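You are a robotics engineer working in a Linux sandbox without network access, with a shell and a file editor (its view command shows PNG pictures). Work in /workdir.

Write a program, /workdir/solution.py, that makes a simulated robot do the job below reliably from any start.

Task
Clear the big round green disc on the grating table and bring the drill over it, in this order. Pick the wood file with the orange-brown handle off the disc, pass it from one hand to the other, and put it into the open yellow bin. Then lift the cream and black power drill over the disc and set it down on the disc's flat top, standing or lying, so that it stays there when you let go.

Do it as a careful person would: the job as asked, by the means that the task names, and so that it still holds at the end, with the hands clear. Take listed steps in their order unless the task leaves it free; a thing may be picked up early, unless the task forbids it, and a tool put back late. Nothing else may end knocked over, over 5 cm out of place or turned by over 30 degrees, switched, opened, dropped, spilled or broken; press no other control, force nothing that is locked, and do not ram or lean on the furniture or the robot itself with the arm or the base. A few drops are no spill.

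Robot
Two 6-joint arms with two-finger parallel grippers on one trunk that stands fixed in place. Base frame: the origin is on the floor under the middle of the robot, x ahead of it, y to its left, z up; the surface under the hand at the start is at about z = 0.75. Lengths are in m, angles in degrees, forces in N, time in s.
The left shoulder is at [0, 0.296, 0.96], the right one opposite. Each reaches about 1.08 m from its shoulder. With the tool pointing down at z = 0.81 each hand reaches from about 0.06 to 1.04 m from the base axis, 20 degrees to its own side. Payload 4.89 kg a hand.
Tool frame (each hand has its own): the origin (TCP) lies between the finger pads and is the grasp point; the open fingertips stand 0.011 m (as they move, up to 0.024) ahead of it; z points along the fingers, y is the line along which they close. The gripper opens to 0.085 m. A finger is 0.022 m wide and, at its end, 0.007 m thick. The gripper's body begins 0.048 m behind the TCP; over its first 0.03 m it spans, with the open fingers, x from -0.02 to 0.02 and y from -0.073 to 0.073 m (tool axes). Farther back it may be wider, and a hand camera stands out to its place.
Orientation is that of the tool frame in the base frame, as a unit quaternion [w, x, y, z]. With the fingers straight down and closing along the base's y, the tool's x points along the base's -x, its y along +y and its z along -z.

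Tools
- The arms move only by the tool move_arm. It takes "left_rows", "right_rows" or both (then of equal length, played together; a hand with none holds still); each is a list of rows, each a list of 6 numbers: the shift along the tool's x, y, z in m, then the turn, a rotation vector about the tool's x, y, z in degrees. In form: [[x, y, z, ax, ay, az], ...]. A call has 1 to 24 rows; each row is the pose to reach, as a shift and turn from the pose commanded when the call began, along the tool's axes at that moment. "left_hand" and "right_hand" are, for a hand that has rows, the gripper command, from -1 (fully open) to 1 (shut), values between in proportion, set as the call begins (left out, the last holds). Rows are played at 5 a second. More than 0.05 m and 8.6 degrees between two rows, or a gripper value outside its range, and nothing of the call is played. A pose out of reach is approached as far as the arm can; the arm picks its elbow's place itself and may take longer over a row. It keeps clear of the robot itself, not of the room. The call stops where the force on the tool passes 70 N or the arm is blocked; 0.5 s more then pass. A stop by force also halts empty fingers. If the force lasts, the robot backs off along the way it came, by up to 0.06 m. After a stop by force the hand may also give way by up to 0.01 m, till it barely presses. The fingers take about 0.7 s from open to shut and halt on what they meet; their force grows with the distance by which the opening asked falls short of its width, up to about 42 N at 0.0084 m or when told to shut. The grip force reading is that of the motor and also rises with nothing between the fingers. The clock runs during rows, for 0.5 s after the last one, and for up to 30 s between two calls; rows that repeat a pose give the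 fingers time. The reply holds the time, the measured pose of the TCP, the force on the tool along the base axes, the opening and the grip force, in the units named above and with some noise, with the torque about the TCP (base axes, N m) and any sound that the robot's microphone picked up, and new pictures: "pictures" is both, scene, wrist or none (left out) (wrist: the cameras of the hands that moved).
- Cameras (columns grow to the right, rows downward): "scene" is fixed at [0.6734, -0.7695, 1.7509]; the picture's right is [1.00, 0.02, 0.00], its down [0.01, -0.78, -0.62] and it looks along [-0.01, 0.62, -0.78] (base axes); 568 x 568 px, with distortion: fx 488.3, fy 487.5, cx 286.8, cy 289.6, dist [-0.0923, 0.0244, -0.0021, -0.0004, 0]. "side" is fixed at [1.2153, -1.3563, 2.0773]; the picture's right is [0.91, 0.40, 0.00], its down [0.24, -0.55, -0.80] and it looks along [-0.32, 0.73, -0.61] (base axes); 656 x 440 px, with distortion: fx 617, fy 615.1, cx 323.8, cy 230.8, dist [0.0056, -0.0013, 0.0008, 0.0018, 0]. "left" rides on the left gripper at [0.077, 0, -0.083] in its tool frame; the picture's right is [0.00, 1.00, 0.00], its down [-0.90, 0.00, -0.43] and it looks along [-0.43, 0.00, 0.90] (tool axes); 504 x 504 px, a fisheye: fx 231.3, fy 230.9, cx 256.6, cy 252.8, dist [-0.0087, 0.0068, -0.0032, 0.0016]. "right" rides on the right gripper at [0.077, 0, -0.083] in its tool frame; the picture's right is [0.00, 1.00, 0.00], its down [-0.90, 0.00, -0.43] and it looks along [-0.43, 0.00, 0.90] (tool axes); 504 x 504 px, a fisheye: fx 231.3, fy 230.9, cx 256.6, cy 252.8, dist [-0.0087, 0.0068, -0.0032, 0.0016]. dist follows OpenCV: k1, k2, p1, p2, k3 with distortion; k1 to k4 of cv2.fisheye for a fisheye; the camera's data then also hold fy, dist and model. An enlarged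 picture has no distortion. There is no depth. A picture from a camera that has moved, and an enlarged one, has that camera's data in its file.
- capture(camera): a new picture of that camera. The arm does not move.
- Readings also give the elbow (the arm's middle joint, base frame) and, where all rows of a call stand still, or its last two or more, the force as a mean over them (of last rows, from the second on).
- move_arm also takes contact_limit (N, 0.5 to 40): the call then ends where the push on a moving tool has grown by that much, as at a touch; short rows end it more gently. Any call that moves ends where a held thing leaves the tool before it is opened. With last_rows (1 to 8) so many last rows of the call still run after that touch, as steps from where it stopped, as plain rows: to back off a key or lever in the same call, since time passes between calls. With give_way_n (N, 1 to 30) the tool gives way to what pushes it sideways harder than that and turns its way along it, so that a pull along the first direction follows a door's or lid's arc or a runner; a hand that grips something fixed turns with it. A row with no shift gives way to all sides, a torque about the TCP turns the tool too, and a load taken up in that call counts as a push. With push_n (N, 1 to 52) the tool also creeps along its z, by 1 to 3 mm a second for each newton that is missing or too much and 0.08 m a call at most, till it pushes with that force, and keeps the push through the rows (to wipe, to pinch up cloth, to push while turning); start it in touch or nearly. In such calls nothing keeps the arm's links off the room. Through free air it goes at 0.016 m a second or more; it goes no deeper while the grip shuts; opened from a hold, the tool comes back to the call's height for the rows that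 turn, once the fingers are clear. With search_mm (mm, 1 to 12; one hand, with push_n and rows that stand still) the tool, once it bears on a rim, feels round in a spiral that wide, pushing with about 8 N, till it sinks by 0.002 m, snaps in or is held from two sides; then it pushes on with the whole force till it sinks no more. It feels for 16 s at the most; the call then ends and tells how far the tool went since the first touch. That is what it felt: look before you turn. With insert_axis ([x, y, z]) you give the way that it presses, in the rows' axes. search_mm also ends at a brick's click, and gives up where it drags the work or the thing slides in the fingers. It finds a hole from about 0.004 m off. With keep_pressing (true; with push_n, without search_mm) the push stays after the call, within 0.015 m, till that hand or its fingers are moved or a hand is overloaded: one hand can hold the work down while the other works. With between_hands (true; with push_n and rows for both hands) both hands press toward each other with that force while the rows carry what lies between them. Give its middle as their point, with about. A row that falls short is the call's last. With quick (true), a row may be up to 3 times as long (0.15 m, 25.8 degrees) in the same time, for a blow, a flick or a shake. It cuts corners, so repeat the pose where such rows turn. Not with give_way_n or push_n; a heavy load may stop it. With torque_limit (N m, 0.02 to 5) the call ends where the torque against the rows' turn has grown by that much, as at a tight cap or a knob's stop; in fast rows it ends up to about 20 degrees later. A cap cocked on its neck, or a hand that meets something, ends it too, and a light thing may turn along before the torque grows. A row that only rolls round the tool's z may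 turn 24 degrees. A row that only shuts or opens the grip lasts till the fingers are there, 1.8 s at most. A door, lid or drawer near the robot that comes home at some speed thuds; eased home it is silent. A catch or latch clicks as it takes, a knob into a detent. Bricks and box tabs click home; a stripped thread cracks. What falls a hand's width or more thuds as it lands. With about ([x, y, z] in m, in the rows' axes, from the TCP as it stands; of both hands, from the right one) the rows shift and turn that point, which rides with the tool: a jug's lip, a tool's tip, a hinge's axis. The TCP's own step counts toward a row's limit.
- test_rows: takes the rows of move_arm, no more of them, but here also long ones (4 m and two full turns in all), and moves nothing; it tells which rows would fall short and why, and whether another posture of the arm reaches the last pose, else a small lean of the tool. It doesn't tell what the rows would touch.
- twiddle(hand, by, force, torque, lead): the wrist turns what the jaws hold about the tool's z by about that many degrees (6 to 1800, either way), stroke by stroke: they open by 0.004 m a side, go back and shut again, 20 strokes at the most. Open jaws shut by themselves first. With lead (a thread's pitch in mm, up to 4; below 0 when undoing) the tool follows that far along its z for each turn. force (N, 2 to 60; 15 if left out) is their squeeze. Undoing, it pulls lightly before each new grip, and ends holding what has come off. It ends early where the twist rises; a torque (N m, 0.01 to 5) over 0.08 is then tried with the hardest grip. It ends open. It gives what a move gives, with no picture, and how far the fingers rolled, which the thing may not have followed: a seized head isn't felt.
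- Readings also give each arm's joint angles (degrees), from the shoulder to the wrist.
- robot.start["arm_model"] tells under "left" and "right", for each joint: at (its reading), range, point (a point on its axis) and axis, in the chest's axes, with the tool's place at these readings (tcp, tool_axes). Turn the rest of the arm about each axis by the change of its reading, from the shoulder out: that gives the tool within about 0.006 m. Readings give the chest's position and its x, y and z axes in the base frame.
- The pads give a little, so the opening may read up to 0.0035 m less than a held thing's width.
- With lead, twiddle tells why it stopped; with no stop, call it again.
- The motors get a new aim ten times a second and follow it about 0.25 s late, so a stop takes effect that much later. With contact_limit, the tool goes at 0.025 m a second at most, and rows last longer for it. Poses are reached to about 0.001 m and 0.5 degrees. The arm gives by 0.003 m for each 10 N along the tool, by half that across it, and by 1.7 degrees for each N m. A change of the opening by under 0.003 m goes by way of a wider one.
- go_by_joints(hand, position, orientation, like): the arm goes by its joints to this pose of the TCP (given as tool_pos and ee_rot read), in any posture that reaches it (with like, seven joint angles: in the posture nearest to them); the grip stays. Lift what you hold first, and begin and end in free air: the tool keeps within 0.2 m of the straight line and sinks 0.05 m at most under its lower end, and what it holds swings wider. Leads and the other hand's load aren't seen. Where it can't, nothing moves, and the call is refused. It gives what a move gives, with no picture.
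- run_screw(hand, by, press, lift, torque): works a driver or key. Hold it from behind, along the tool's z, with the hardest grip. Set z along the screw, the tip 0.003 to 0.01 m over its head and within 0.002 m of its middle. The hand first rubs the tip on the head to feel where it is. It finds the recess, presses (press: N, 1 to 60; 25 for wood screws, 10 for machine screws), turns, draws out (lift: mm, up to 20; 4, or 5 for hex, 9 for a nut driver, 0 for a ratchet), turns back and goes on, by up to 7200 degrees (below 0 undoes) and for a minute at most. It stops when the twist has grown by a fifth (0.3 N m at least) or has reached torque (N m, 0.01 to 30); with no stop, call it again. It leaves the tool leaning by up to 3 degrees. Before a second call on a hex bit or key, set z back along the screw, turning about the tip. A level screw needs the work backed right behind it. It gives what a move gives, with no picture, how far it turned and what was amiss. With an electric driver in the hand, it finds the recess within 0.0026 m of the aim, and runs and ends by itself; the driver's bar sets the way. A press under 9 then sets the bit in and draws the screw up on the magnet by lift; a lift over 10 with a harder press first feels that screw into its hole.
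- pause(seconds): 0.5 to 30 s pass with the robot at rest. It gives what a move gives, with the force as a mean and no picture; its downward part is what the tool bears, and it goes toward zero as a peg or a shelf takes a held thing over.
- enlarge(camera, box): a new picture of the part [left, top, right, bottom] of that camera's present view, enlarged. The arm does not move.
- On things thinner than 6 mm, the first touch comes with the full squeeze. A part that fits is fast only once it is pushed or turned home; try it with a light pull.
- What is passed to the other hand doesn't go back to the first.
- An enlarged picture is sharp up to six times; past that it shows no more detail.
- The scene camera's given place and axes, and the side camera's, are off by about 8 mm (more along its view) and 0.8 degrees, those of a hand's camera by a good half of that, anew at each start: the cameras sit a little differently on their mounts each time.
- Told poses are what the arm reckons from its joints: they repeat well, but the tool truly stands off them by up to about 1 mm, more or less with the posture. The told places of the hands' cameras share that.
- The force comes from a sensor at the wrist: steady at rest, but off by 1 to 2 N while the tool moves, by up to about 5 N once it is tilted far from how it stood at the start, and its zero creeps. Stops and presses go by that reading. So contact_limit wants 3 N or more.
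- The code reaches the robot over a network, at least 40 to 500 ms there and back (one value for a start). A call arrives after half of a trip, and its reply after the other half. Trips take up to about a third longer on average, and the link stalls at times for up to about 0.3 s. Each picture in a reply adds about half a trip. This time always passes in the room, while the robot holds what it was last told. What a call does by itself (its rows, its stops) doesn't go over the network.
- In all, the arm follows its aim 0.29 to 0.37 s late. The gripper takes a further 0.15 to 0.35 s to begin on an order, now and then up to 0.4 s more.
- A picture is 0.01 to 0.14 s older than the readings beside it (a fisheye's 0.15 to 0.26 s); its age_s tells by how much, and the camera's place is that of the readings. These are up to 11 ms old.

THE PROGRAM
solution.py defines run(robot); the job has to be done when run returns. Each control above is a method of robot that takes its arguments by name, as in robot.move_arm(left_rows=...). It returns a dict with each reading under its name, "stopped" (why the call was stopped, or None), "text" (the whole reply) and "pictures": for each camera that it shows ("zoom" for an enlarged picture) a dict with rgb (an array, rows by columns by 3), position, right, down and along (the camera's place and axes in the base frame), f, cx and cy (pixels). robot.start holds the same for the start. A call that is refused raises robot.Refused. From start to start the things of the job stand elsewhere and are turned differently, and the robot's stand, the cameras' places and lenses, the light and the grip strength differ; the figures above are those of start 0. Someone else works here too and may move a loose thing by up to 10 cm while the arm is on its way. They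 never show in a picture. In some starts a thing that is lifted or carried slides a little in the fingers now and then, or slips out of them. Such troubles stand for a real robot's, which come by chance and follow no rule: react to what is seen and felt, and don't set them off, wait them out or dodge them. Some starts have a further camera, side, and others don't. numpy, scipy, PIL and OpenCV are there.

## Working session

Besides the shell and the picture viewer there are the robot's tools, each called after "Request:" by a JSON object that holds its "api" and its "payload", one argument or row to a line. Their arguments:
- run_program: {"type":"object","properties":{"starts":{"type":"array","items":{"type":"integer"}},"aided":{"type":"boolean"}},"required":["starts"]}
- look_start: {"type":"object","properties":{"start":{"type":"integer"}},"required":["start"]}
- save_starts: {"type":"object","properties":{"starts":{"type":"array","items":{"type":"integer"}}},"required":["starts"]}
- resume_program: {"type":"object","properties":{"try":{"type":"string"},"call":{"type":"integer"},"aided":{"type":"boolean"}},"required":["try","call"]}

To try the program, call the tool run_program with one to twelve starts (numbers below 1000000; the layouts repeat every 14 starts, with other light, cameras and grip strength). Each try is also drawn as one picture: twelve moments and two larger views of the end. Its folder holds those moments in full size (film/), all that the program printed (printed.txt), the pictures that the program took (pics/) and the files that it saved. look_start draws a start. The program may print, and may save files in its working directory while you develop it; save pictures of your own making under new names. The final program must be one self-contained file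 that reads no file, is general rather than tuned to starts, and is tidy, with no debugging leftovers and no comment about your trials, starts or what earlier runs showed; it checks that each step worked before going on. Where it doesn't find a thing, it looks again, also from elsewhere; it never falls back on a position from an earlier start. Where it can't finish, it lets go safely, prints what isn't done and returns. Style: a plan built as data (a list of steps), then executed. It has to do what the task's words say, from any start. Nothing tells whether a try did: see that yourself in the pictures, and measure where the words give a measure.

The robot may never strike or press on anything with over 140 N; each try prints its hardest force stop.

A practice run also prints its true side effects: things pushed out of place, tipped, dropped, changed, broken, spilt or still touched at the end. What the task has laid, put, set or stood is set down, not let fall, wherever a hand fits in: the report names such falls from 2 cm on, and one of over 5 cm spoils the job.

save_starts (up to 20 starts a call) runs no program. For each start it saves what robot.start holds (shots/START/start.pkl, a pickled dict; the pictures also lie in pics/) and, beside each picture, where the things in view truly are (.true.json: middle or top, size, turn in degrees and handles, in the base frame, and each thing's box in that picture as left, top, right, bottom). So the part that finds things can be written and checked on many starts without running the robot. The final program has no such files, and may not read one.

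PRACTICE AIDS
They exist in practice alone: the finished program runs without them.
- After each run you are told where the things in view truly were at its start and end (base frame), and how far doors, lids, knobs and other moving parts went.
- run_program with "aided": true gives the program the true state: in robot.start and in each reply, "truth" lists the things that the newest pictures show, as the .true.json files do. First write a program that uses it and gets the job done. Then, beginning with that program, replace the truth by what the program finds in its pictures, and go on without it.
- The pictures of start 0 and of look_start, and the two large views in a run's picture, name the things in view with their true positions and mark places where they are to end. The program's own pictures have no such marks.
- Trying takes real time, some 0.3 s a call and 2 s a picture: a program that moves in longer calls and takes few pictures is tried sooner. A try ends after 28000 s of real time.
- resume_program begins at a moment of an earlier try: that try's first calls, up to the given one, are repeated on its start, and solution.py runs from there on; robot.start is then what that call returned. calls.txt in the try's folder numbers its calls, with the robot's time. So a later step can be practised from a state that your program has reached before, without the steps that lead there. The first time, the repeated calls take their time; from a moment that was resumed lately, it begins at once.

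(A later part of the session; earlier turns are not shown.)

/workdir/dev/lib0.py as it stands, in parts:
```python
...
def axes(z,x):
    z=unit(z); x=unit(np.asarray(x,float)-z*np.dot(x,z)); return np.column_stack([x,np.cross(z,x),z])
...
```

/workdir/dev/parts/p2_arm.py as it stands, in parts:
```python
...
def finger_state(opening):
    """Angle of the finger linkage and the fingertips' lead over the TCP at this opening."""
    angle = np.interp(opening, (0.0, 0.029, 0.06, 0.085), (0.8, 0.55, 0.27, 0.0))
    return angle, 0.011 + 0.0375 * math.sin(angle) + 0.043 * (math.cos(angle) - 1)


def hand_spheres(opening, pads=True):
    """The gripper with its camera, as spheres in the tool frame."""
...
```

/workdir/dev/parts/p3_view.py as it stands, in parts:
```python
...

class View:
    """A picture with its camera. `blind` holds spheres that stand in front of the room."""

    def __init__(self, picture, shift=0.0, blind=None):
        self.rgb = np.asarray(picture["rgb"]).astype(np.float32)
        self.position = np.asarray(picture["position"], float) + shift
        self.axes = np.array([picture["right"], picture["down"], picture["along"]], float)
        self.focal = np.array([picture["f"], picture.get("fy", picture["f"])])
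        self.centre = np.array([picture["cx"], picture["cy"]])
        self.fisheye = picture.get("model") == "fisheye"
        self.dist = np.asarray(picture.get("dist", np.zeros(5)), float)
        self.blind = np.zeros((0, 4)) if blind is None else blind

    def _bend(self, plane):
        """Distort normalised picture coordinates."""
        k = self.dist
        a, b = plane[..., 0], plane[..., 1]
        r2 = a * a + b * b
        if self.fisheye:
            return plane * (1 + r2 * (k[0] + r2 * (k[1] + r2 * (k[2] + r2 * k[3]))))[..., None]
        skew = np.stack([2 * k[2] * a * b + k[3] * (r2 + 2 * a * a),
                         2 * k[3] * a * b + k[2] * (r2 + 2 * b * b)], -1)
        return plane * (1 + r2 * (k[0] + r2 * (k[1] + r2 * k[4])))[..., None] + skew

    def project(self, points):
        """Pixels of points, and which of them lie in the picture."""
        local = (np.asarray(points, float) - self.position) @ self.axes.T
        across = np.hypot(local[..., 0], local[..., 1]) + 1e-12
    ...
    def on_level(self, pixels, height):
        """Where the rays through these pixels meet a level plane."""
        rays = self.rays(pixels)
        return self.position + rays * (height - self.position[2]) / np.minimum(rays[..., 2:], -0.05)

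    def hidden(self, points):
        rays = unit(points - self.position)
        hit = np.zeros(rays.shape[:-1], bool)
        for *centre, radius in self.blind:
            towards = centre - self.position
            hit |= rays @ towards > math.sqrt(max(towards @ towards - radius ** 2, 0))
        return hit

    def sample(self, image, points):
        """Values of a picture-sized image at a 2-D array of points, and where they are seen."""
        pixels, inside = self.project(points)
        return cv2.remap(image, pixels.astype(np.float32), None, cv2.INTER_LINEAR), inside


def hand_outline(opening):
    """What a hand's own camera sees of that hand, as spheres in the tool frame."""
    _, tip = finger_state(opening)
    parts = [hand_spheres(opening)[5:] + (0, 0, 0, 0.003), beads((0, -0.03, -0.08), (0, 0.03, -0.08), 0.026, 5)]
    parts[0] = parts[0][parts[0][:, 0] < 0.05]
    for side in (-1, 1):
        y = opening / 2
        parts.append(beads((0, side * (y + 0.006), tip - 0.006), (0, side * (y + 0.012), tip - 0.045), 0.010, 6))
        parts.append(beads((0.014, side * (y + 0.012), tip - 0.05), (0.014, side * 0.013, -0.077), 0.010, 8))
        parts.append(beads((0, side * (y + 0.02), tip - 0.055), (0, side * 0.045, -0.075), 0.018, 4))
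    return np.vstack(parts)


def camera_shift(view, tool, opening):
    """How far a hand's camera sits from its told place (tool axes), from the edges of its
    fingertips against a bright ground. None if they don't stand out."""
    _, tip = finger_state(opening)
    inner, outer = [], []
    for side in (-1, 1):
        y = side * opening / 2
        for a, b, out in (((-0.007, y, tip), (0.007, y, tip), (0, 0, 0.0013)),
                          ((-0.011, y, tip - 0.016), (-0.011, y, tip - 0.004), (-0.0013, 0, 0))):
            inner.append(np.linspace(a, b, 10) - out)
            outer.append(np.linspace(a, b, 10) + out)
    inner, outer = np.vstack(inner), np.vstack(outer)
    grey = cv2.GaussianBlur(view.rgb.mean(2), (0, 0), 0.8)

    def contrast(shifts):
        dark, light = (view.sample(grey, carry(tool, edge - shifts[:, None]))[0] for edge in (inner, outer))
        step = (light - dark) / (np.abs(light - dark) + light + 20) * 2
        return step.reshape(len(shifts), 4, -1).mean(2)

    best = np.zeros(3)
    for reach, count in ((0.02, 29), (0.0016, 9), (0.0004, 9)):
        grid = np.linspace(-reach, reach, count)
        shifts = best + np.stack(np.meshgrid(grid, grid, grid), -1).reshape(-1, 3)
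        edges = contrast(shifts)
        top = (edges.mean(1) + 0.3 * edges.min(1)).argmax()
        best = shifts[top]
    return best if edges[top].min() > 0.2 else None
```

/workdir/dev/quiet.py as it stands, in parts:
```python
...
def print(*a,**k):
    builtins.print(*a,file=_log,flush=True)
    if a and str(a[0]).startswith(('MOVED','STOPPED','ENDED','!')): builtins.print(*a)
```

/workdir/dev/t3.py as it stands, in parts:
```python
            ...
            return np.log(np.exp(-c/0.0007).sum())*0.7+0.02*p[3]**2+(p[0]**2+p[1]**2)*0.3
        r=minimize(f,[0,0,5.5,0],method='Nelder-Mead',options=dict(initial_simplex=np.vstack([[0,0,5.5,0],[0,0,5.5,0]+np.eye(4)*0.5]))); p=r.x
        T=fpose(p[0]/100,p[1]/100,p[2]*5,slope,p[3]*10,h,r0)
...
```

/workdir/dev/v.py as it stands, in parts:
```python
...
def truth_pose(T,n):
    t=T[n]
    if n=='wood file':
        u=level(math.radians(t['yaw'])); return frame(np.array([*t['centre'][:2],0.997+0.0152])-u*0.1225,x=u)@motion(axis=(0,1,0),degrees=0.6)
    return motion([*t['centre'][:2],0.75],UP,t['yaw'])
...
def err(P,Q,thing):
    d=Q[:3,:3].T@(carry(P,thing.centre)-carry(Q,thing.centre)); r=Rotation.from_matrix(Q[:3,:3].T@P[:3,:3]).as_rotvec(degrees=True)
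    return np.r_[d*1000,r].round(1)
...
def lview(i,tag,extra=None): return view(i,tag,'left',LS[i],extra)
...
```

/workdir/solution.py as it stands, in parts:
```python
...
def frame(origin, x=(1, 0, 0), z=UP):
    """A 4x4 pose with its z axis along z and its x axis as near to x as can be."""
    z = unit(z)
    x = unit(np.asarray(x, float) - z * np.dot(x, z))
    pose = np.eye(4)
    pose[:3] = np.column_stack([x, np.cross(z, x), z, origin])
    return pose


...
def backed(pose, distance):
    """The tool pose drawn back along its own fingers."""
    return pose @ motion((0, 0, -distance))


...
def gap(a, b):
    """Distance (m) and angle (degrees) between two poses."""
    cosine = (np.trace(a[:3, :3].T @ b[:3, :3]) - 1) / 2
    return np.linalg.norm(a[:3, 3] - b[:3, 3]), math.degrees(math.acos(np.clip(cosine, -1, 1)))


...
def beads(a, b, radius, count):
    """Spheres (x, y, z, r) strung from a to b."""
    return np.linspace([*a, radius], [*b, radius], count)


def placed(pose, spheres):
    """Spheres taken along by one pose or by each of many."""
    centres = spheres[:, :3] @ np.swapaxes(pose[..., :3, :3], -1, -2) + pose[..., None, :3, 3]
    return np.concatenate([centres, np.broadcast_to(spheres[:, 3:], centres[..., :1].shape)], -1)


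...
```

```bash
cd /workdir; cat > dev/parts/p0_head.py <<'EOF'
"""Pass the wood file from hand to hand into the yellow bin, then set the drill on the disc.

Things are found by drawing their shapes into the hand cameras' pictures and moving the drawings
until they agree. Every move is checked beforehand for reach and clearance. PLAN, at the end,
lists the steps; the first one that isn't done is always the next to be carried out.
"""
import copy
import math
from collections import Counter, namedtuple
from itertools import islice, product

import cv2
import numpy as np
from scipy.optimize import minimize
from scipy.spatial.distance import cdist
from scipy.spatial.transform import Rotation, Slerp

EOF
cat > dev/parts/p1_geometry.py <<'EOF'
# ---------------------------------------------------------------- geometry

X, Y, UP = np.eye(3)
inverse = np.linalg.inv


def unit(v):
    v = np.asarray(v, float)
    return v / (np.linalg.norm(v, axis=-1, keepdims=True) + 1e-12)


def ramp(values, low, high):
    return np.clip((values - low) / (high - low), 0, 1)


def frame(origin, x=X, z=UP):
    """A 4x4 pose with its z axis along z and its x axis as near to x as can be."""
    z = unit(z)
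    x = unit(np.asarray(x, float) - z * np.dot(x, z))
    pose = np.eye(4)
    pose[:3] = np.column_stack([x, np.cross(z, x), z, origin])
    return pose


def shift(*vector):
    pose = np.eye(4)
    pose[:3, 3] = vector
    return pose


def turn(axis, degrees):
    pose = np.eye(4)
    pose[:3, :3] = cv2.Rodrigues(unit(axis) * math.radians(degrees))[0]
    return pose


def about(point, rotation):
    return shift(*point) @ rotation @ shift(*-np.asarray(point))


def tilt_between(a, b):
    """Axis and angle (degrees) of the shortest turn from one direction to another."""
    normal = np.cross(a, b)
    return normal, math.degrees(math.atan2(np.linalg.norm(normal), np.dot(a, b)))


def raised(pose, height):
    return shift(0, 0, height) @ pose


def backed(pose, distance):
    """The tool pose drawn back along its own fingers."""
    return pose @ shift(0, 0, -distance)


def carry(pose, points):
    return np.asarray(points, float) @ pose[:3, :3].T + pose[:3, 3]


def gap(a, b):
    """Distance (m) and angle (degrees) between two poses."""
    cosine = (np.trace(a[:3, :3].T @ b[:3, :3]) - 1) / 2
    return np.linalg.norm(a[:3, 3] - b[:3, 3]), math.degrees(math.acos(np.clip(cosine, -1, 1)))


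def sweep(a, b, long_way=False):
    """Closely spaced poses from a to b: a straight line, a tilt, and a roll about z."""
    axis, tilt = tilt_between(a[:3, 2], b[:3, 2])
    rest = inverse(turn(axis, tilt) @ a) @ b
    roll = math.degrees(math.atan2(rest[1, 0], rest[0, 0]))
    if long_way:
        roll -= math.copysign(360, roll)
    count = 2 + int(max(gap(a, b)[0] / 0.02, math.hypot(roll, tilt) / 6))
    t = np.linspace(0, 1, count)[:, None]
    poses = np.tile(np.eye(4), (count, 1, 1))
    poses[:, :3, :3] = (Rotation.from_rotvec(t * unit(axis) * tilt, degrees=True).as_matrix() @ a[:3, :3]
                        @ Rotation.from_rotvec(t * UP * roll, degrees=True).as_matrix())
    poses[:, :3, 3] = (1 - t) * a[:3, 3] + t * b[:3, 3]
    return poses


def thread(keys):
    """One path through all of these poses."""
    return np.concatenate([[keys[0]], *(sweep(a, b)[1:] for a, b in zip(keys, keys[1:]))])


def beads(a, b, radius, count):
    """Spheres (x, y, z, r) strung from a to b."""
    return np.linspace([*a, radius], [*b, radius], count)


def placed(pose, spheres):
    """Spheres taken along by one pose or by each of many."""
    centres = spheres[:, :3] @ np.swapaxes(pose[..., :3, :3], -1, -2) + pose[..., None, :3, 3]
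    return np.concatenate([centres, np.broadcast_to(spheres[:, 3:], centres[..., :1].shape)], -1)


def sphere_distance(points, spheres):
    distances = cdist(points.reshape(-1, 3), spheres[:, :3]) - spheres[:, 3]
    return distances.min(1).reshape(points.shape[:-1])


def box_distance(points, boxes):
    """Distance of each point to the nearest of some boxes, given by their low and high corners."""
    d = np.maximum(boxes[:, 0] - points[..., None, :], points[..., None, :] - boxes[:, 1])
    return (np.linalg.norm(np.maximum(d, 0), axis=-1) + np.minimum(d.max(-1), 0)).min(-1)


def nearest_best(cost, count, stride, start=None, tolerance=0.02):
    """The local minimum of a cost over so many numbers."""
    start = np.zeros(count) if start is None else start
    simplex = start + np.vstack([np.zeros(count), np.eye(count) * stride])
    options = {"initial_simplex": simplex, "xatol": tolerance, "fatol": 1e9, "maxfev": 60 * count}
    return minimize(cost, start, method="Nelder-Mead", options=options).x


EOF
python3 - <<'EOF'
f='/workdir/dev/parts/p2_arm.py'; s=open(f).read().lstrip('\n').rstrip('\n')+'\n\n\n'; open(f,'w').write(s)
f='/workdir/dev/parts/p3_view.py'; s=open(f).read().lstrip('\n')
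a=s.index('class View:'); b=s.index('    def _bend')
s=s[:a]+'''class View:
    """A picture with its camera. `blind` holds spheres that may stand before what is looked at."""

    def __init__(self, picture, offset=0.0, blind=None):
        self.rgb = np.asarray(picture["rgb"]).astype(np.float32)
        self.position = np.asarray(picture["position"], float) + offset
        self.axes = np.array([picture["right"], picture["down"], picture["along"]], float)
        self.focal = np.array([picture["f"], picture.get("fy", picture["f"])])
        self.centre = np.array([picture["cx"], picture["cy"]])
        self.fisheye = picture.get("model") == "fisheye"
        self.dist = np.asarray(picture.get("dist", np.zeros(5)), float)
        self.blind = np.zeros((0, 4)) if blind is None else blind

    def behind(self, *spheres):
        """The same view with more that stands in the way."""
        view = copy.copy(self)
        view.blind = np.vstack([self.blind, *spheres])
        return view

'''+s[b:]
a=s.index('    def hidden'); b=s.index('    def sample')
s=s[:a]+'''    def hidden(self, points, depth=np.inf):
        """Which directions are covered by blind spheres that lie nearer than this depth."""
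        rays = unit(points - self.position)
        hit = np.zeros(rays.shape[:-1], bool)
        for *centre, radius in self.blind:
            towards = centre - self.position
            if radius < np.linalg.norm(towards) < depth + radius:
                hit |= rays @ towards > math.sqrt(towards @ towards - radius ** 2)
        return hit

'''+s[b:]
a=s.index('def hand_outline'); b=s.index('    for side in (-1, 1):\n        y = opening / 2\n        parts.append(beads((0, side')
s=s[:a]+'''def hand_outline(opening):
    """Spheres, in the tool frame, that cover the fingers and the palm in a picture."""
    _, tip = finger_state(opening)
    linkage = hand_spheres(opening)[5:] + (0, 0, 0, 0.003)
    parts = [linkage[linkage[:, 0] < 0.05], beads((0, -0.025, -0.073), (0, 0.025, -0.073), 0.028, 5)]
'''+s[b:]
s=s.replace('def camera_shift(view, tool, opening):','def camera_offset(view, tool, opening):')
s=s.replace('''    def contrast(shifts):
        dark, light = (view.sample(grey, carry(tool, edge - shifts[:, None]))[0] for edge in (inner, outer))
        step = (light - dark) / (np.abs(light - dark) + light + 20) * 2
        return step.reshape(len(shifts), 4, -1).mean(2)
''','''    def contrast(offsets):
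        dark, light = (view.sample(grey, carry(tool, edge - offsets[:, None]))[0] for edge in (inner, outer))
        step = (light - dark) / (np.abs(light - dark) + light + 20) * 2
        return step.reshape(len(offsets), 4, -1).mean(2)
''').replace('''        shifts = best + np.stack(np.meshgrid(grid, grid, grid), -1).reshape(-1, 3)
        edges = contrast(shifts)''','''        offsets = best + np.stack(np.meshgrid(grid, grid, grid), -1).reshape(-1, 3)
        edges = contrast(offsets)''').replace('best = shifts[top]','best = offsets[top]')
open(f,'w').write(s.rstrip('\n')+'\n\n\n')
EOF
cat > dev/parts/p4_things.py <<'EOF'
# ---------------------------------------------------------------- the things of the job

TABLE, DISC_TOP, DISC_FLAT = 0.75, 0.997, 0.23
WARM, YELLOW, CREAM, BLACK, PLAIN = range(1, 6)


def disc_distance(points):
    """Distance to the disc of points taken from the middle of its top."""
    radius, height = np.hypot(points[..., 0], points[..., 1]), points[..., 2]
    return np.maximum.reduce([height, radius - 0.345, 0.68 * (radius - 0.268) + 0.73 * height])


def block(low, high):
    return np.array(list(product(*zip(low, high))))


def barrel(*rings, height=0.0, sides=12, tall=1.0):
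    """Corners of a faceted body along x, from (x, half width) pairs."""
    angles = (np.arange(sides) + 0.5) * 2 * math.pi / sides
    ring = np.column_stack([0 * angles, np.cos(angles), tall * np.sin(angles)]) / math.cos(math.pi / sides)
    return np.vstack([ring * radius + (x, 0, height) for x, radius in rings])


class Thing:
    """A rigid thing.

    pieces: (colour, corners) of its convex parts. telling: how much each colour counts in
    recognising it; the first is searched for, at the points `marks`. spheres or boxes: its body,
    for clearance. rolls: the turns about x at which it can rest.
    """

    def __init__(self, name, pieces, telling, marks, mass_centre, rolls=(0,), spheres=(), boxes=None):
        self.name, self.telling, self.marks, self.mass_centre = name, telling, marks, mass_centre
        self.spheres, self.boxes = np.vstack([np.zeros((0, 4)), *spheres]), boxes
        self.colours = [colour for colour, _ in pieces]
        self.corners = np.vstack([corners for _, corners in pieces])
        ends = np.cumsum([0] + [len(corners) for _, corners in pieces])
        self.slices = [slice(a, b) for a, b in zip(ends, ends[1:])]
        self.middles = np.array([corners.mean(0) for _, corners in pieces])
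        self.rests = [self.settled(turn(X, roll)) for roll in rolls]

    def middle(self, pose):
        return carry(pose, self.mass_centre)

    def lowest(self, pose):
        corners = carry(pose, self.corners)
        return corners[corners[:, 2].argmin()]

    def rested(self, pose, height):
        return raised(pose, height - self.lowest(pose)[2])

    def settled(self, pose):
        """The pose on a level surface at height 0 into which it would rock from this one."""
        def rocked(angles):
            return self.rested(turn(X, angles[0]) @ turn(Y, angles[1]) @ pose, 0)
        return rocked(nearest_best(lambda angles: self.middle(rocked(angles))[2], 2, 1.0))

    def moved(self, a, b):
        return np.linalg.norm(carry(a, self.corners) - carry(b, self.corners), axis=1).max()

    def distance(self, pose, points):
        local = carry(inverse(pose), points)
        return sphere_distance(local, self.spheres) if self.boxes is None else box_distance(local, self.boxes)


# The file: x along the handle from its butt, z across the blade's flats. The blade dips a little.
BLADE = shift(0.12, 0, -0.001) @ turn(Y, 4.1)
FILE_TIP = carry(BLADE, (0.125, 0, 0))
FILE = Thing("file", [
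    (WARM, barrel((0, 0.007), (0.008, 0.013), (0.06, 0.0136), (0.101, 0.01), (0.105, 0.0088), sides=8)),
    (PLAIN, barrel((0.105, 0.0086), (0.118, 0.0086))),
    (BLACK, carry(BLADE, block((0, -0.0087, -0.0025), (0.125, 0.0087, 0.0025)))),
], telling={WARM: 0.8, BLACK: 0.2}, marks=[(0.05, 0, 0)], mass_centre=(0.13, 0, 0), spheres=[
    beads((0.0135, 0, 0), (0.07, 0, 0), 0.0148, 5), beads((0.085, 0, 0), (0.11, 0, 0), 0.012, 3),
    *(placed(BLADE, beads((0, y, 0), (0.122, y, 0), 0.003, 8)) for y in (-0.006, 0.006))])

# The bin: on its base, y from the low front lip to the back wall. The last box is its floor.
BIN_FLOOR, BIN_RIM = 0.006, 0.125
BIN_BOXES = np.array([[(-0.075, -0.1175, 0), (-0.071, 0.1175, BIN_RIM)],
                      [(0.071, -0.1175, 0), (0.075, 0.1175, BIN_RIM)],
                      [(-0.075, 0.1125, 0), (0.075, 0.1175, BIN_RIM)],
                      [(-0.075, 0.1025, 0.109), (0.075, 0.1175, BIN_RIM)],
                      [(-0.075, -0.1175, 0), (0.075, -0.1125, 0.072)],
                      [(-0.075, -0.1175, 0), (0.075, 0.1175, BIN_FLOOR)]])
BIN = Thing("bin", [(YELLOW, block(*box)) for box in BIN_BOXES], telling={YELLOW: 1.0},
            marks=[(0, 0, 0.09)], mass_centre=(0, 0, 0.05), boxes=BIN_BOXES)

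# The drill: standing on its battery, x towards the bit. Its switch and its trigger are red.
DRILL_AXIS = 0.198
DRILL = Thing("drill", [
    (CREAM, barrel((-0.047, 0.026), (-0.02, 0.029), (0.035, 0.029), (0.055, 0.028),
                   height=DRILL_AXIS, tall=1.1)),
    (BLACK, barrel((-0.076, 0.019), (-0.047, 0.026), height=DRILL_AXIS, tall=1.1)),
    (PLAIN, barrel((0.055, 0.027), (0.078, 0.027), height=DRILL_AXIS)),
    (BLACK, barrel((0.078, 0.025), (0.098, 0.025), height=DRILL_AXIS)),
    (BLACK, barrel((0.098, 0.021), (0.135, 0.021), (0.147, 0.012), height=DRILL_AXIS)),
    (WARM, block((0.007, -0.009, 0.229), (0.025, 0.009, 0.238))),
    (WARM, block((0.022, -0.008, 0.135), (0.04, 0.008, 0.16))),
    (BLACK, block((-0.028, -0.016, 0.075), (0.02, 0.016, 0.168))),
    (CREAM, np.vstack([block((-0.035, -0.035, 0.05), (0.07, 0.035, 0.062)),
                       block((-0.03, -0.025, 0.062), (0.055, 0.025, 0.075))])),
    (BLACK, block((-0.04, -0.037, 0), (0.075, 0.037, 0.05))),
], telling={WARM: 0.3, CREAM: 0.35, BLACK: 0.35}, marks=[(0.016, 0, 0.235), (0.031, 0, 0.148)],
    mass_centre=(0.022, 0, 0.12), rolls=(0, 90, -90), spheres=[
    beads((-0.047, 0, DRILL_AXIS), (0.07, 0, DRILL_AXIS), 0.031, 7),
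    beads((0.09, 0, DRILL_AXIS), (0.13, 0, DRILL_AXIS), 0.023, 3),
    beads((0.15, 0, DRILL_AXIS), (0.217, 0, DRILL_AXIS), 0.005, 8),
    beads((-0.005, 0, 0.08), (0, 0, 0.16), 0.024, 5),
    *(beads((-0.018, y, 0.026), (0.053, y, 0.026), 0.027, 3) for y in (-0.014, 0.014))])


EOF
cat > dev/parts/p5_find.py <<'EOF'
# ---------------------------------------------------------------- finding things in pictures

RECOGNISED = 0.62
GRID = 0.004
GROUND = np.dstack(np.meshgrid(np.arange(0.1, 1.5, GRID), np.arange(-1.1, 1.1, GRID)))

# Ways in which a thing may be off its expected pose: shifts along, then turns about, x, y and z.
ON_LEVEL, IN_JAWS, BUT_ROLL, ANY_WAY = (0, 1, 5), (0, 2, 4), (0, 1, 2, 4, 5), (0, 1, 2, 3, 4, 5)

Match = namedtuple("Match", "pose agreement score")


def disc_votes(view):
    """For each place on GROUND, how much the view shows the disc's two rims round a smooth top."""
    span = np.arange(-90, 91) * GRID
    spoke = span[None] + 1j * span[:, None]
    inside = (np.abs(spoke) < 0.21) / np.sum(np.abs(spoke) < 0.21)
    votes = 0
    for radius, height in ((0.245, DISC_TOP), (0.325, 0.93)):
        points = np.dstack([GROUND, np.full(GROUND.shape[:2], height)])
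        flat, seen = view.sample(np.log(view.rgb.mean(2) + 20), points)
        slope = cv2.Sobel(flat, -1, 1, 0) + 1j * cv2.Sobel(flat, -1, 0, 1)
        edges = slope ** 2 / (np.abs(slope) ** 2 + 0.02) * (seen & ~view.hidden(points))
        ring = (np.abs(np.abs(spoke) - radius) < 0.012) * np.exp(2j * np.angle(spoke))
        ring /= np.abs(ring).sum()
        votes += cv2.filter2D(edges.real, -1, ring.real) + cv2.filter2D(edges.imag, -1, ring.imag)
        votes -= 0.3 * cv2.filter2D(np.abs(edges), -1, inside)
    return votes


def colour_maps(rgb):
    """For each colour of the things, how well each pixel matches it (0 to 1)."""
    red, green, blue = cv2.split(rgb)
    light = red + green + blue
    total = light + 60
    bright = light / (np.percentile(light[::4, ::4], 85) + 1)
    yellowness = (np.minimum(red, green) - blue - 0.5 * np.maximum(red - green, 0)) / total
    maps = np.zeros((PLAIN + 1, *light.shape), np.float32)
    maps[WARM] = ramp((red - green) / total, 0.0, 0.07) * ramp(yellowness, 0.11, 0.06)
    maps[YELLOW] = ramp(yellowness, 0.04, 0.12)
    maps[CREAM] = (ramp((green - red) / total, 0.085, 0.055) * ramp(bright, 0.40, 0.60)
                   * ramp((red - blue) / total, 0.08, 0.04))
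    maps[BLACK] = ramp(bright, 0.58, 0.36) * ramp((red - blue) / total, 0.09, 0.04)
    return maps


class Window:
    """A small undistorted picture of a thing's surroundings, to compare drawn poses with."""

    # For each colour: what a pixel counts, and the match at which it speaks neither way.
    WEIGHT = np.array([0, 2.0, 1.0, 0.6, 0.6, 0], np.float32)[:, None, None]
    EVEN = np.array([0, 0.4, 0.4, 0.75, 0.65, 0], np.float32)[:, None, None]

    def __init__(self, view, thing, pose, margin, size):
        self.thing, self.eye, self.size = thing, view.position, size
        corners = carry(pose, thing.corners) - self.eye
        rays, depths = unit(corners), np.linalg.norm(corners, axis=1)
        end = rays[(rays @ rays.mean(0)).argmin()]
        along = unit(end + rays[(rays @ end).argmin()])
        self.axes = (frame((0, 0, 0), x=end, z=along) @ turn(UP, 35))[:3, :3]
        spread = np.arccos(np.clip(rays @ along, -1, 1)) + margin / depths
        self.focal = size / 2 / math.tan(min(spread.max(), 1.1))
        grid = (np.arange(size) - size / 2) / self.focal
        points = self.eye + np.dstack([*np.meshgrid(grid, grid), np.ones((size, size))]) @ self.axes.T
        self.rgb, inside = view.sample(view.rgb, points)
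        hidden = view.hidden(points[1::4, 1::4], depths.max()).astype(np.uint8)
        self.seen = inside & (cv2.resize(hidden, (size, size), interpolation=cv2.INTER_NEAREST) == 0)
        self.maps = colour_maps(self.rgb)
        self.evidence = ((self.maps - self.EVEN) * self.WEIGHT * self.seen).ravel()
        self.pixel_area = (view.focal[0] / self.focal) ** 2

    def draw(self, pose):
        """The thing's colours as they would appear at this pose."""
        local = (carry(pose, self.thing.corners) - self.eye) @ self.axes
        pixels = local[:, :2] / np.maximum(local[:, 2:], 0.02) * self.focal + self.size / 2
        pixels = np.round(np.clip(pixels, -2000, 2000) * 16).astype(np.int32)
        depths = np.linalg.norm(carry(pose, self.thing.middles) - self.eye, axis=1)
        drawing = np.zeros((self.size, self.size), np.uint8)
        for piece in np.argsort(-depths):
            outline = cv2.convexHull(pixels[self.thing.slices[piece]])
            cv2.fillConvexPoly(drawing, outline, self.thing.colours[piece], shift=4)
        return drawing

    def score(self, pose):
        drawing = self.draw(pose).ravel()
        drawn = np.flatnonzero(drawing > 0)
        return self.pixel_area * float(self.evidence[drawing[drawn].astype(int) * drawing.size + drawn].sum())

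    def tally(self, pose):
        """For each telling colour: the pixels that agree, and those that could have."""
        drawing, counts = self.draw(pose), []
        for colour in self.thing.telling:
            expected, match = (drawing == colour) & self.seen, self.maps[colour]
            possible = expected.sum()
            if colour in (WARM, YELLOW):
                reach = 2 * int(0.12 * math.sqrt(possible) + 2) + 1
                near = cv2.dilate(expected.astype(np.uint8), np.ones((reach, reach))) > 0
                possible += match[near & (drawing == 0) & self.seen].sum()
            counts.append((match[expected].sum(), possible))
        return self.pixel_area * np.array(counts)


def refine(thing, views, pose, freedom=ON_LEVEL, pivot=None, reach=0.03):
    """The pose within about this reach that best explains the views, with its agreement (0 to 1).
    `freedom` is taken in the frame `pivot`, else in the room's axes at the thing's middle."""
    pivot = shift(*thing.middle(pose)) if pivot is None else pivot

    def moved(steps):
        twist = np.zeros(6)
        twist[list(freedom)] = steps * reach
        return pivot @ shift(*twist[:3]) @ turn(twist[3:], 500 * np.linalg.norm(twist[3:])) @ start

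    def cost(steps):
        candidate = moved(steps)
        return -sum(window.score(candidate) for window in windows)

    for size in (160, 380):
        windows = [Window(view, thing, pose, reach + 0.01, size) for view in views]
        start = inverse(pivot) @ pose
        pose = moved(nearest_best(cost, len(freedom), -0.2, nearest_best(cost, len(freedom), 0.5)))
        reach /= 3.5
    agreeing, possible = sum(window.tally(pose) for window in windows).T
    agreement = np.dot(agreeing / (possible + 4), list(thing.telling.values()))
    return Match(pose, agreement, sum(window.score(pose) for window in windows))


def blobs(view, colour, least=6):
    """Pixel centres of the picture's patches of one colour, the largest first."""
    mask = (colour_maps(view.rgb)[colour] > 0.7).astype(np.uint8)
    _, _, stats, centres = cv2.connectedComponentsWithStats(mask)
    order = 1 + np.argsort(-stats[1:, cv2.CC_STAT_AREA])
    return [centres[i] for i in order if stats[i, cv2.CC_STAT_AREA] >= least]


def search(thing, view, disc):
    """The best match for the thing at rest anywhere in the view, on the table or on the disc."""
    guesses = []
    patches = blobs(view, next(iter(thing.telling)))[:25]
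    for pixel, height, rest, mark in product(patches, (TABLE, DISC_TOP), thing.rests, thing.marks):
        mark = carry(rest, mark)
        spot = view.on_level(pixel, height + mark[2])
        on_disc = np.linalg.norm((spot - disc)[:2]) < 0.28
        if on_disc != (height == DISC_TOP) or not 0.3 < np.linalg.norm(spot[:2]) < 1.2:
            continue
        poses = [shift(*spot) @ turn(UP, yaw) @ shift(*-mark) @ rest for yaw in range(0, 360, 12)]
        window = Window(view, thing, poses[0], 0.15, 200)
        scores = np.array([window.score(pose) for pose in poses])
        peaks = (scores >= np.roll(scores, 1)) & (scores > np.roll(scores, -1))
        guesses += [(scores[i], poses[i]) for i in np.flatnonzero(peaks)]
    guesses.sort(key=lambda guess: -guess[0])
    matches = [refine(thing, [view], pose) for _, pose in guesses[:8]]
    return max(matches, key=lambda match: match.agreement, default=Match(None, 0, 0))


EOF
cat > dev/ld.py <<'EOF'
import pickle,glob,json,sys,os,time
for f in sorted(glob.glob('/workdir/dev/parts/p[0-9]*.py')): exec(compile(open(f).read(),f,'exec'))
np.set_printoptions(precision=4,suppress=True,linewidth=170)
def pose(r,h):
    q=r[h+'_ee_rot']; T=np.eye(4); T[:3,:3]=Rotation.from_quat([*q[1:],q[0]]).as_matrix(); T[:3,3]=r[h+'_tool_pos']; return T
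def ld(f): return pickle.load(open(f,'rb'))
def rd(i): return '/workdir/runs/%s_start%d/'%('006' if i<2 else '007',i)
def bgr(v): return np.ascontiguousarray(np.clip(v.rgb,0,255).astype(np.uint8)[:,:,::-1])
def mont(ims,nc,out='/workdir/dev/m1.png'):
    ims=list(ims)
    while len(ims)%nc: ims.append(ims[0]*0)
    cv2.imwrite(out,np.vstack([np.hstack(ims[i:i+nc]) for i in range(0,len(ims),nc)]))
def motion(s=(0,0,0),axis=UP,degrees=0): return shift(*s)@turn(axis,degrees)
def level(a): return np.array([math.cos(a),math.sin(a),0])
def heading(v): return math.atan2(v[1],v[0])
EOF
sed -i 's/carry(P,thing.centre)-carry(Q,thing.centre)/thing.middle(P)-thing.middle(Q)/' dev/v.py
cat > dev/t15.py <<'EOF'
exec(open('/workdir/dev/v.py').read())
for th in (FILE,BIN,DRILL): print([ (Rotation.from_matrix(r[:3,:3]).as_euler('xyz',degrees=True).round(1),r[2,3].round(4)) for r in th.rests])
for tag,h in (('survey_r','r'),('survey_l','l')):
  for n,th in (('wood file',FILE),('parts bin',BIN),('power drill',DRILL)):
    o=[]; t=time.time()
    for i in range(14):
        v,T,L=view(i,tag,'right') if h=='r' else lview(i,tag); T={**view(i,'survey_r','right')[1],**lview(i,'survey_l')[1]}
        m=search(th,v,np.array(T['green disc top']['top'])); Q=truth_pose(T,n)
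        o.append('-' if m.pose is None else '%d/%.2f'%(1000*th.moved(m.pose,Q),m.agreement))
    print(tag,n,' '.join(o),round((time.time()-t)/14,2))
EOF
python3 dev/t15.py
```

```text
[(array([0. , 0.4, 0. ]), np.float64(0.014))]
[(array([0., 0., 0.]), np.float64(0.0))]
[(array([0., 0., 0.]), np.float64(0.0)), (array([92.9,  0. ,  0. ]), np.float64(0.0395)), (array([-92.9,   0. ,  -0. ]), np.float64(0.0395))]
survey_r wood file 3/0.89 4/0.92 4/0.93 3/0.91 5/0.93 4/0.93 3/0.86 3/0.90 6/0.90 2/0.88 5/0.93 3/0.85 3/0.88 3/0.91 0.46
survey_r parts bin 4/0.86 7/0.92 7/0.84 20/0.71 11/0.90 347/0.81 8/0.90 2/0.92 12/0.84 8/0.94 9/0.85 3/0.87 5/0.86 5/0.82 0.37
survey_r power drill 15/0.66 17/0.67 631/0.66 19/0.65 8/0.71 22/0.65 15/0.74 18/0.70 22/0.66 6/0.65 477/0.61 14/0.65 16/0.68 3/0.67 0.96
survey_l wood file 6/0.82 5/0.84 5/0.83 13/0.88 19/0.79 9/0.78 4/0.71 5/0.86 13/0.86 7/0.85 52/0.62 6/0.93 624/0.81 17/0.79 0.41
survey_l parts bin 0/0.96 3/0.96 3/0.95 11/0.92 4/0.96 4/0.93 2/0.95 4/0.93 11/0.89 7/0.92 3/0.96 5/0.90 3/0.96 9/0.91 0.22
survey_l power drill 6/0.78 6/0.77 6/0.77 4/0.81 490/0.79 10/0.70 390/0.63 7/0.79 377/0.59 11/0.78 6/0.79 9/0.77 5/0.76 4/0.79 0.8
```

```bash
cd /workdir; ls dev dev/parts; cat dev/parts/p0_head.py dev/parts/p1_geometry.py dev/parts/p2_arm.py
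```

```text
dev:
cam0.py
e1.py
e2.py
e3.py
e4.py
ld.py
lib0.py
ls.pkl
m.py
m1.png
m2.png
m3.png
meas.py
mont.py
parts
quiet.py
rig1.py
sh.pkl
t10.py
t11.py
t12.py
t13.py
t14.py
t15.py
t2.py
t3.py
t4.py
t5.py
t6.py
t7.py
t8.py
t9.py
t_arm.py
tab.py
v.py

dev/parts:
p0_head.py
p1_geometry.py
p2_arm.py
p3_view.py
p4_things.py
p5_find.py
"""Pass the wood file from hand to hand into the yellow bin, then set the drill on the disc.

Things are found by drawing their shapes into the hand cameras' pictures and moving the drawings
until they agree. Every move is checked beforehand for reach and clearance. PLAN, at the end,
lists the steps; the first one that isn't done is always the next to be carried out.
"""
import copy
import math
from collections import Counter, namedtuple
from itertools import islice, product

import cv2
import numpy as np
from scipy.optimize import minimize
from scipy.spatial.distance import cdist
from scipy.spatial.transform import Rotation, Slerp

# ---------------------------------------------------------------- geometry

X, Y, UP = np.eye(3)
inverse = np.linalg.inv


def unit(v):
    v = np.asarray(v, float)
    return v / (np.linalg.norm(v, axis=-1, keepdims=True) + 1e-12)


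def ramp(values, low, high):
    return np.clip((values - low) / (high - low), 0, 1)


def frame(origin, x=X, z=UP):
    """A 4x4 pose with its z axis along z and its x axis as near to x as can be."""
    z = unit(z)
    x = unit(np.asarray(x, float) - z * np.dot(x, z))
    pose = np.eye(4)
    pose[:3] = np.column_stack([x, np.cross(z, x), z, origin])
    return pose


def shift(*vector):
    pose = np.eye(4)
    pose[:3, 3] = vector
    return pose


def turn(axis, degrees):
    pose = np.eye(4)
    pose[:3, :3] = cv2.Rodrigues(unit(axis) * math.radians(degrees))[0]
    return pose


def about(point, rotation):
    return shift(*point) @ rotation @ shift(*-np.asarray(point))


def tilt_between(a, b):
    """Axis and angle (degrees) of the shortest turn from one direction to another."""
    normal = np.cross(a, b)
    return normal, math.degrees(math.atan2(np.linalg.norm(normal), np.dot(a, b)))


def raised(pose, height):
    return shift(0, 0, height) @ pose


def backed(pose, distance):
    """The tool pose drawn back along its own fingers."""
    return pose @ shift(0, 0, -distance)


def carry(pose, points):
    return np.asarray(points, float) @ pose[:3, :3].T + pose[:3, 3]


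def gap(a, b):
    """Distance (m) and angle (degrees) between two poses."""
    cosine = (np.trace(a[:3, :3].T @ b[:3, :3]) - 1) / 2
    return np.linalg.norm(a[:3, 3] - b[:3, 3]), math.degrees(math.acos(np.clip(cosine, -1, 1)))


def sweep(a, b, long_way=False):
    """Closely spaced poses from a to b: a straight line, a tilt, and a roll about z."""
    axis, tilt = tilt_between(a[:3, 2], b[:3, 2])
    rest = inverse(turn(axis, tilt) @ a) @ b
    roll = math.degrees(math.atan2(rest[1, 0], rest[0, 0]))
    if long_way:
        roll -= math.copysign(360, roll)
    count = 2 + int(max(gap(a, b)[0] / 0.02, math.hypot(roll, tilt) / 6))
    t = np.linspace(0, 1, count)[:, None]
    poses = np.tile(np.eye(4), (count, 1, 1))
    poses[:, :3, :3] = (Rotation.from_rotvec(t * unit(axis) * tilt, degrees=True).as_matrix() @ a[:3, :3]
                        @ Rotation.from_rotvec(t * UP * roll, degrees=True).as_matrix())
    poses[:, :3, 3] = (1 - t) * a[:3, 3] + t * b[:3, 3]
    return poses


def thread(keys):
    """One path through all of these poses."""
    return np.concatenate([[keys[0]], *(sweep(a, b)[1:] for a, b in zip(keys, keys[1:]))])


def beads(a, b, radius, count):
    """Spheres (x, y, z, r) strung from a to b."""
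    return np.linspace([*a, radius], [*b, radius], count)


def placed(pose, spheres):
    """Spheres taken along by one pose or by each of many."""
    centres = spheres[:, :3] @ np.swapaxes(pose[..., :3, :3], -1, -2) + pose[..., None, :3, 3]
    return np.concatenate([centres, np.broadcast_to(spheres[:, 3:], centres[..., :1].shape)], -1)


def sphere_distance(points, spheres):
    distances = cdist(points.reshape(-1, 3), spheres[:, :3]) - spheres[:, 3]
    return distances.min(1).reshape(points.shape[:-1])


def box_distance(points, boxes):
    """Distance of each point to the nearest of some boxes, given by their low and high corners."""
    d = np.maximum(boxes[:, 0] - points[..., None, :], points[..., None, :] - boxes[:, 1])
    return (np.linalg.norm(np.maximum(d, 0), axis=-1) + np.minimum(d.max(-1), 0)).min(-1)


def nearest_best(cost, count, stride, start=None, tolerance=0.02):
    """The local minimum of a cost over so many numbers."""
    start = np.zeros(count) if start is None else start
    simplex = start + np.vstack([np.zeros(count), np.eye(count) * stride])
    options = {"initial_simplex": simplex, "xatol": tolerance, "fatol": 1e9, "maxfev": 60 * count}
    return minimize(cost, start, method="Nelder-Mead", options=options).x


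# ---------------------------------------------------------------- the robot's shape and reach

def finger_state(opening):
    """Angle of the finger linkage and the fingertips' lead over the TCP at this opening."""
    angle = np.interp(opening, (0.0, 0.029, 0.06, 0.085), (0.8, 0.55, 0.27, 0.0))
    return angle, 0.011 + 0.0375 * math.sin(angle) + 0.043 * (math.cos(angle) - 1)


def hand_spheres(opening, pads=True):
    """The gripper with its camera, as spheres in the tool frame."""
    angle, tip = finger_state(opening)
    knuckle_y = 0.0306 + 0.0315 * math.cos(angle) + 0.0038 * math.sin(angle)
    knuckle_z = -0.0835 + 0.0315 * math.sin(angle) - 0.0038 * math.cos(angle)
    parts = [beads((0, 0, -0.10), (0, 0, -0.20), 0.040, 5)]
    for side in (-1, 1):
        parts.append(beads((0.072, side * 0.008, -0.080), (0.096, side * 0.008, -0.088), 0.012, 3))
        parts.append(beads((0.088, side * 0.008, -0.076), (0.082, side * 0.008, -0.098), 0.012, 2))
        parts.append(beads((-0.046, side * 0.014, -0.082), (-0.046, side * 0.014, -0.104), 0.009, 2))
        for x in (-0.008, 0.008):
            y = opening / 2
            parts.append(beads((x, side * knuckle_y, knuckle_z),
                               (x, side * (y + 0.025), tip - 0.052), 0.007, 4))
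            if pads:
                parts.append(beads((x, side * (y + 0.004), tip - 0.004),
                                   (x, side * (y + 0.008), tip - 0.036), 0.004, 4))
    return np.vstack(parts)


class Arm:
    """Closed-form posture of one arm (elbow up, wrist as at the start) for tool poses."""

    def __init__(self, model, chest):
        point = np.array(model["point"]) + chest
        self.axis = np.array(model["axis"])
        self.at, self.limits = np.array(model["at"]), np.array(model["range"])
        self.tool = np.array(model["tool_axes"])
        self.base, side = point[0], self.axis[1]
        ahead = np.cross(side, UP)
        tcp = np.array(model["tcp"]) + chest
        self.hand_length = (tcp - point[5]) @ self.tool[2]
        wrist = tcp - self.tool[2] * self.hand_length
        self.offset = (wrist - self.base) @ side
        link = unit(np.cross(self.tool[2], side))
        self.link = (wrist - point[4]) @ link
        self.upper, self.fore = (math.hypot((b - a) @ ahead, (b - a)[2])
                                 for a, b in ((point[1], point[3]), (point[3], point[4])))
        self.signs = np.array([self.axis[0][2], 1, 1, self.axis[4] @ side,
                               self.axis[5] @ link, self.axis[6] @ self.tool[2]]).round()
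        start = np.eye(4)
        start[:3] = np.column_stack([*self.tool, tcp])
        self.zero = self.at[[0, 1, 3, 4, 5, 6]] - self.signs * self._solve(start[None])[0][0]

    def _solve(self, poses):
        x, z = poses[:, :3, 0], poses[:, :3, 2]
        wrist = poses[:, :3, 3] - z * self.hand_length
        d = wrist - self.base
        pan = np.arctan2(d[:, 1], d[:, 0]) - np.arcsin(
            np.clip(self.offset / np.hypot(d[:, 0], d[:, 1]), -1, 1))
        ahead = np.column_stack([np.cos(pan), np.sin(pan), 0 * pan])
        side = np.cross(UP, ahead)
        link = unit(np.cross(z, side))
        bend = wrist - link * self.link
        out, up = ((bend - self.base) * ahead).sum(1), (bend - self.base)[:, 2]
        cosine = (out ** 2 + up ** 2 - self.upper ** 2 - self.fore ** 2) / (2 * self.upper * self.fore)
        elbow = np.arccos(np.clip(cosine, -1, 1))
        lift = np.arctan2(out, up) - np.arctan2(self.fore * np.sin(elbow),
                                                self.upper + self.fore * np.cos(elbow))
        pitch = np.arctan2(-link[:, 2], (link * ahead).sum(1)) - lift - elbow
        swing = np.arcsin(np.clip((z * side).sum(1), -1, 1))
        roll = np.arctan2((np.cross(-link, x) * z).sum(1), -(link * x).sum(1))
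        joint = self.base + self.upper * (ahead * np.sin(lift)[:, None] + UP * np.cos(lift)[:, None])
        inner = side * self.offset
        corners = [self.base + inner, joint + inner, joint, bend - inner, bend, wrist]
        return np.degrees(np.column_stack([pan, lift, elbow, pitch, swing, roll])), np.stack(corners, 1)

    def posture(self, poses):
        """Joint angles, each pose's ease (degrees to the nearest limit) and the links as spheres."""
        angles, corners = self._solve(poses)
        joints = self.zero + self.signs * angles
        joints[:, 5] = (joints[:, 5] + 180) % 360 - 180
        low, high = self.limits[[0, 1, 3, 4, 5, 6]].T
        ease = np.minimum(joints - low, high - joints).min(1)
        ease = np.minimum(ease, 65 - np.abs(angles[:, 4]))
        links = [np.linspace(corners[:, i], corners[:, i + 1], count, axis=1)
                 for i, count in enumerate((7, 2, 8, 3, 3))]
        radii = np.repeat((0.062, 0.065, 0.05, 0.048, 0.048), (7, 2, 8, 3, 3))
        centres = np.concatenate(links, 1)
        return joints, ease, np.dstack([centres, np.broadcast_to(radii, centres.shape[:2])])
```

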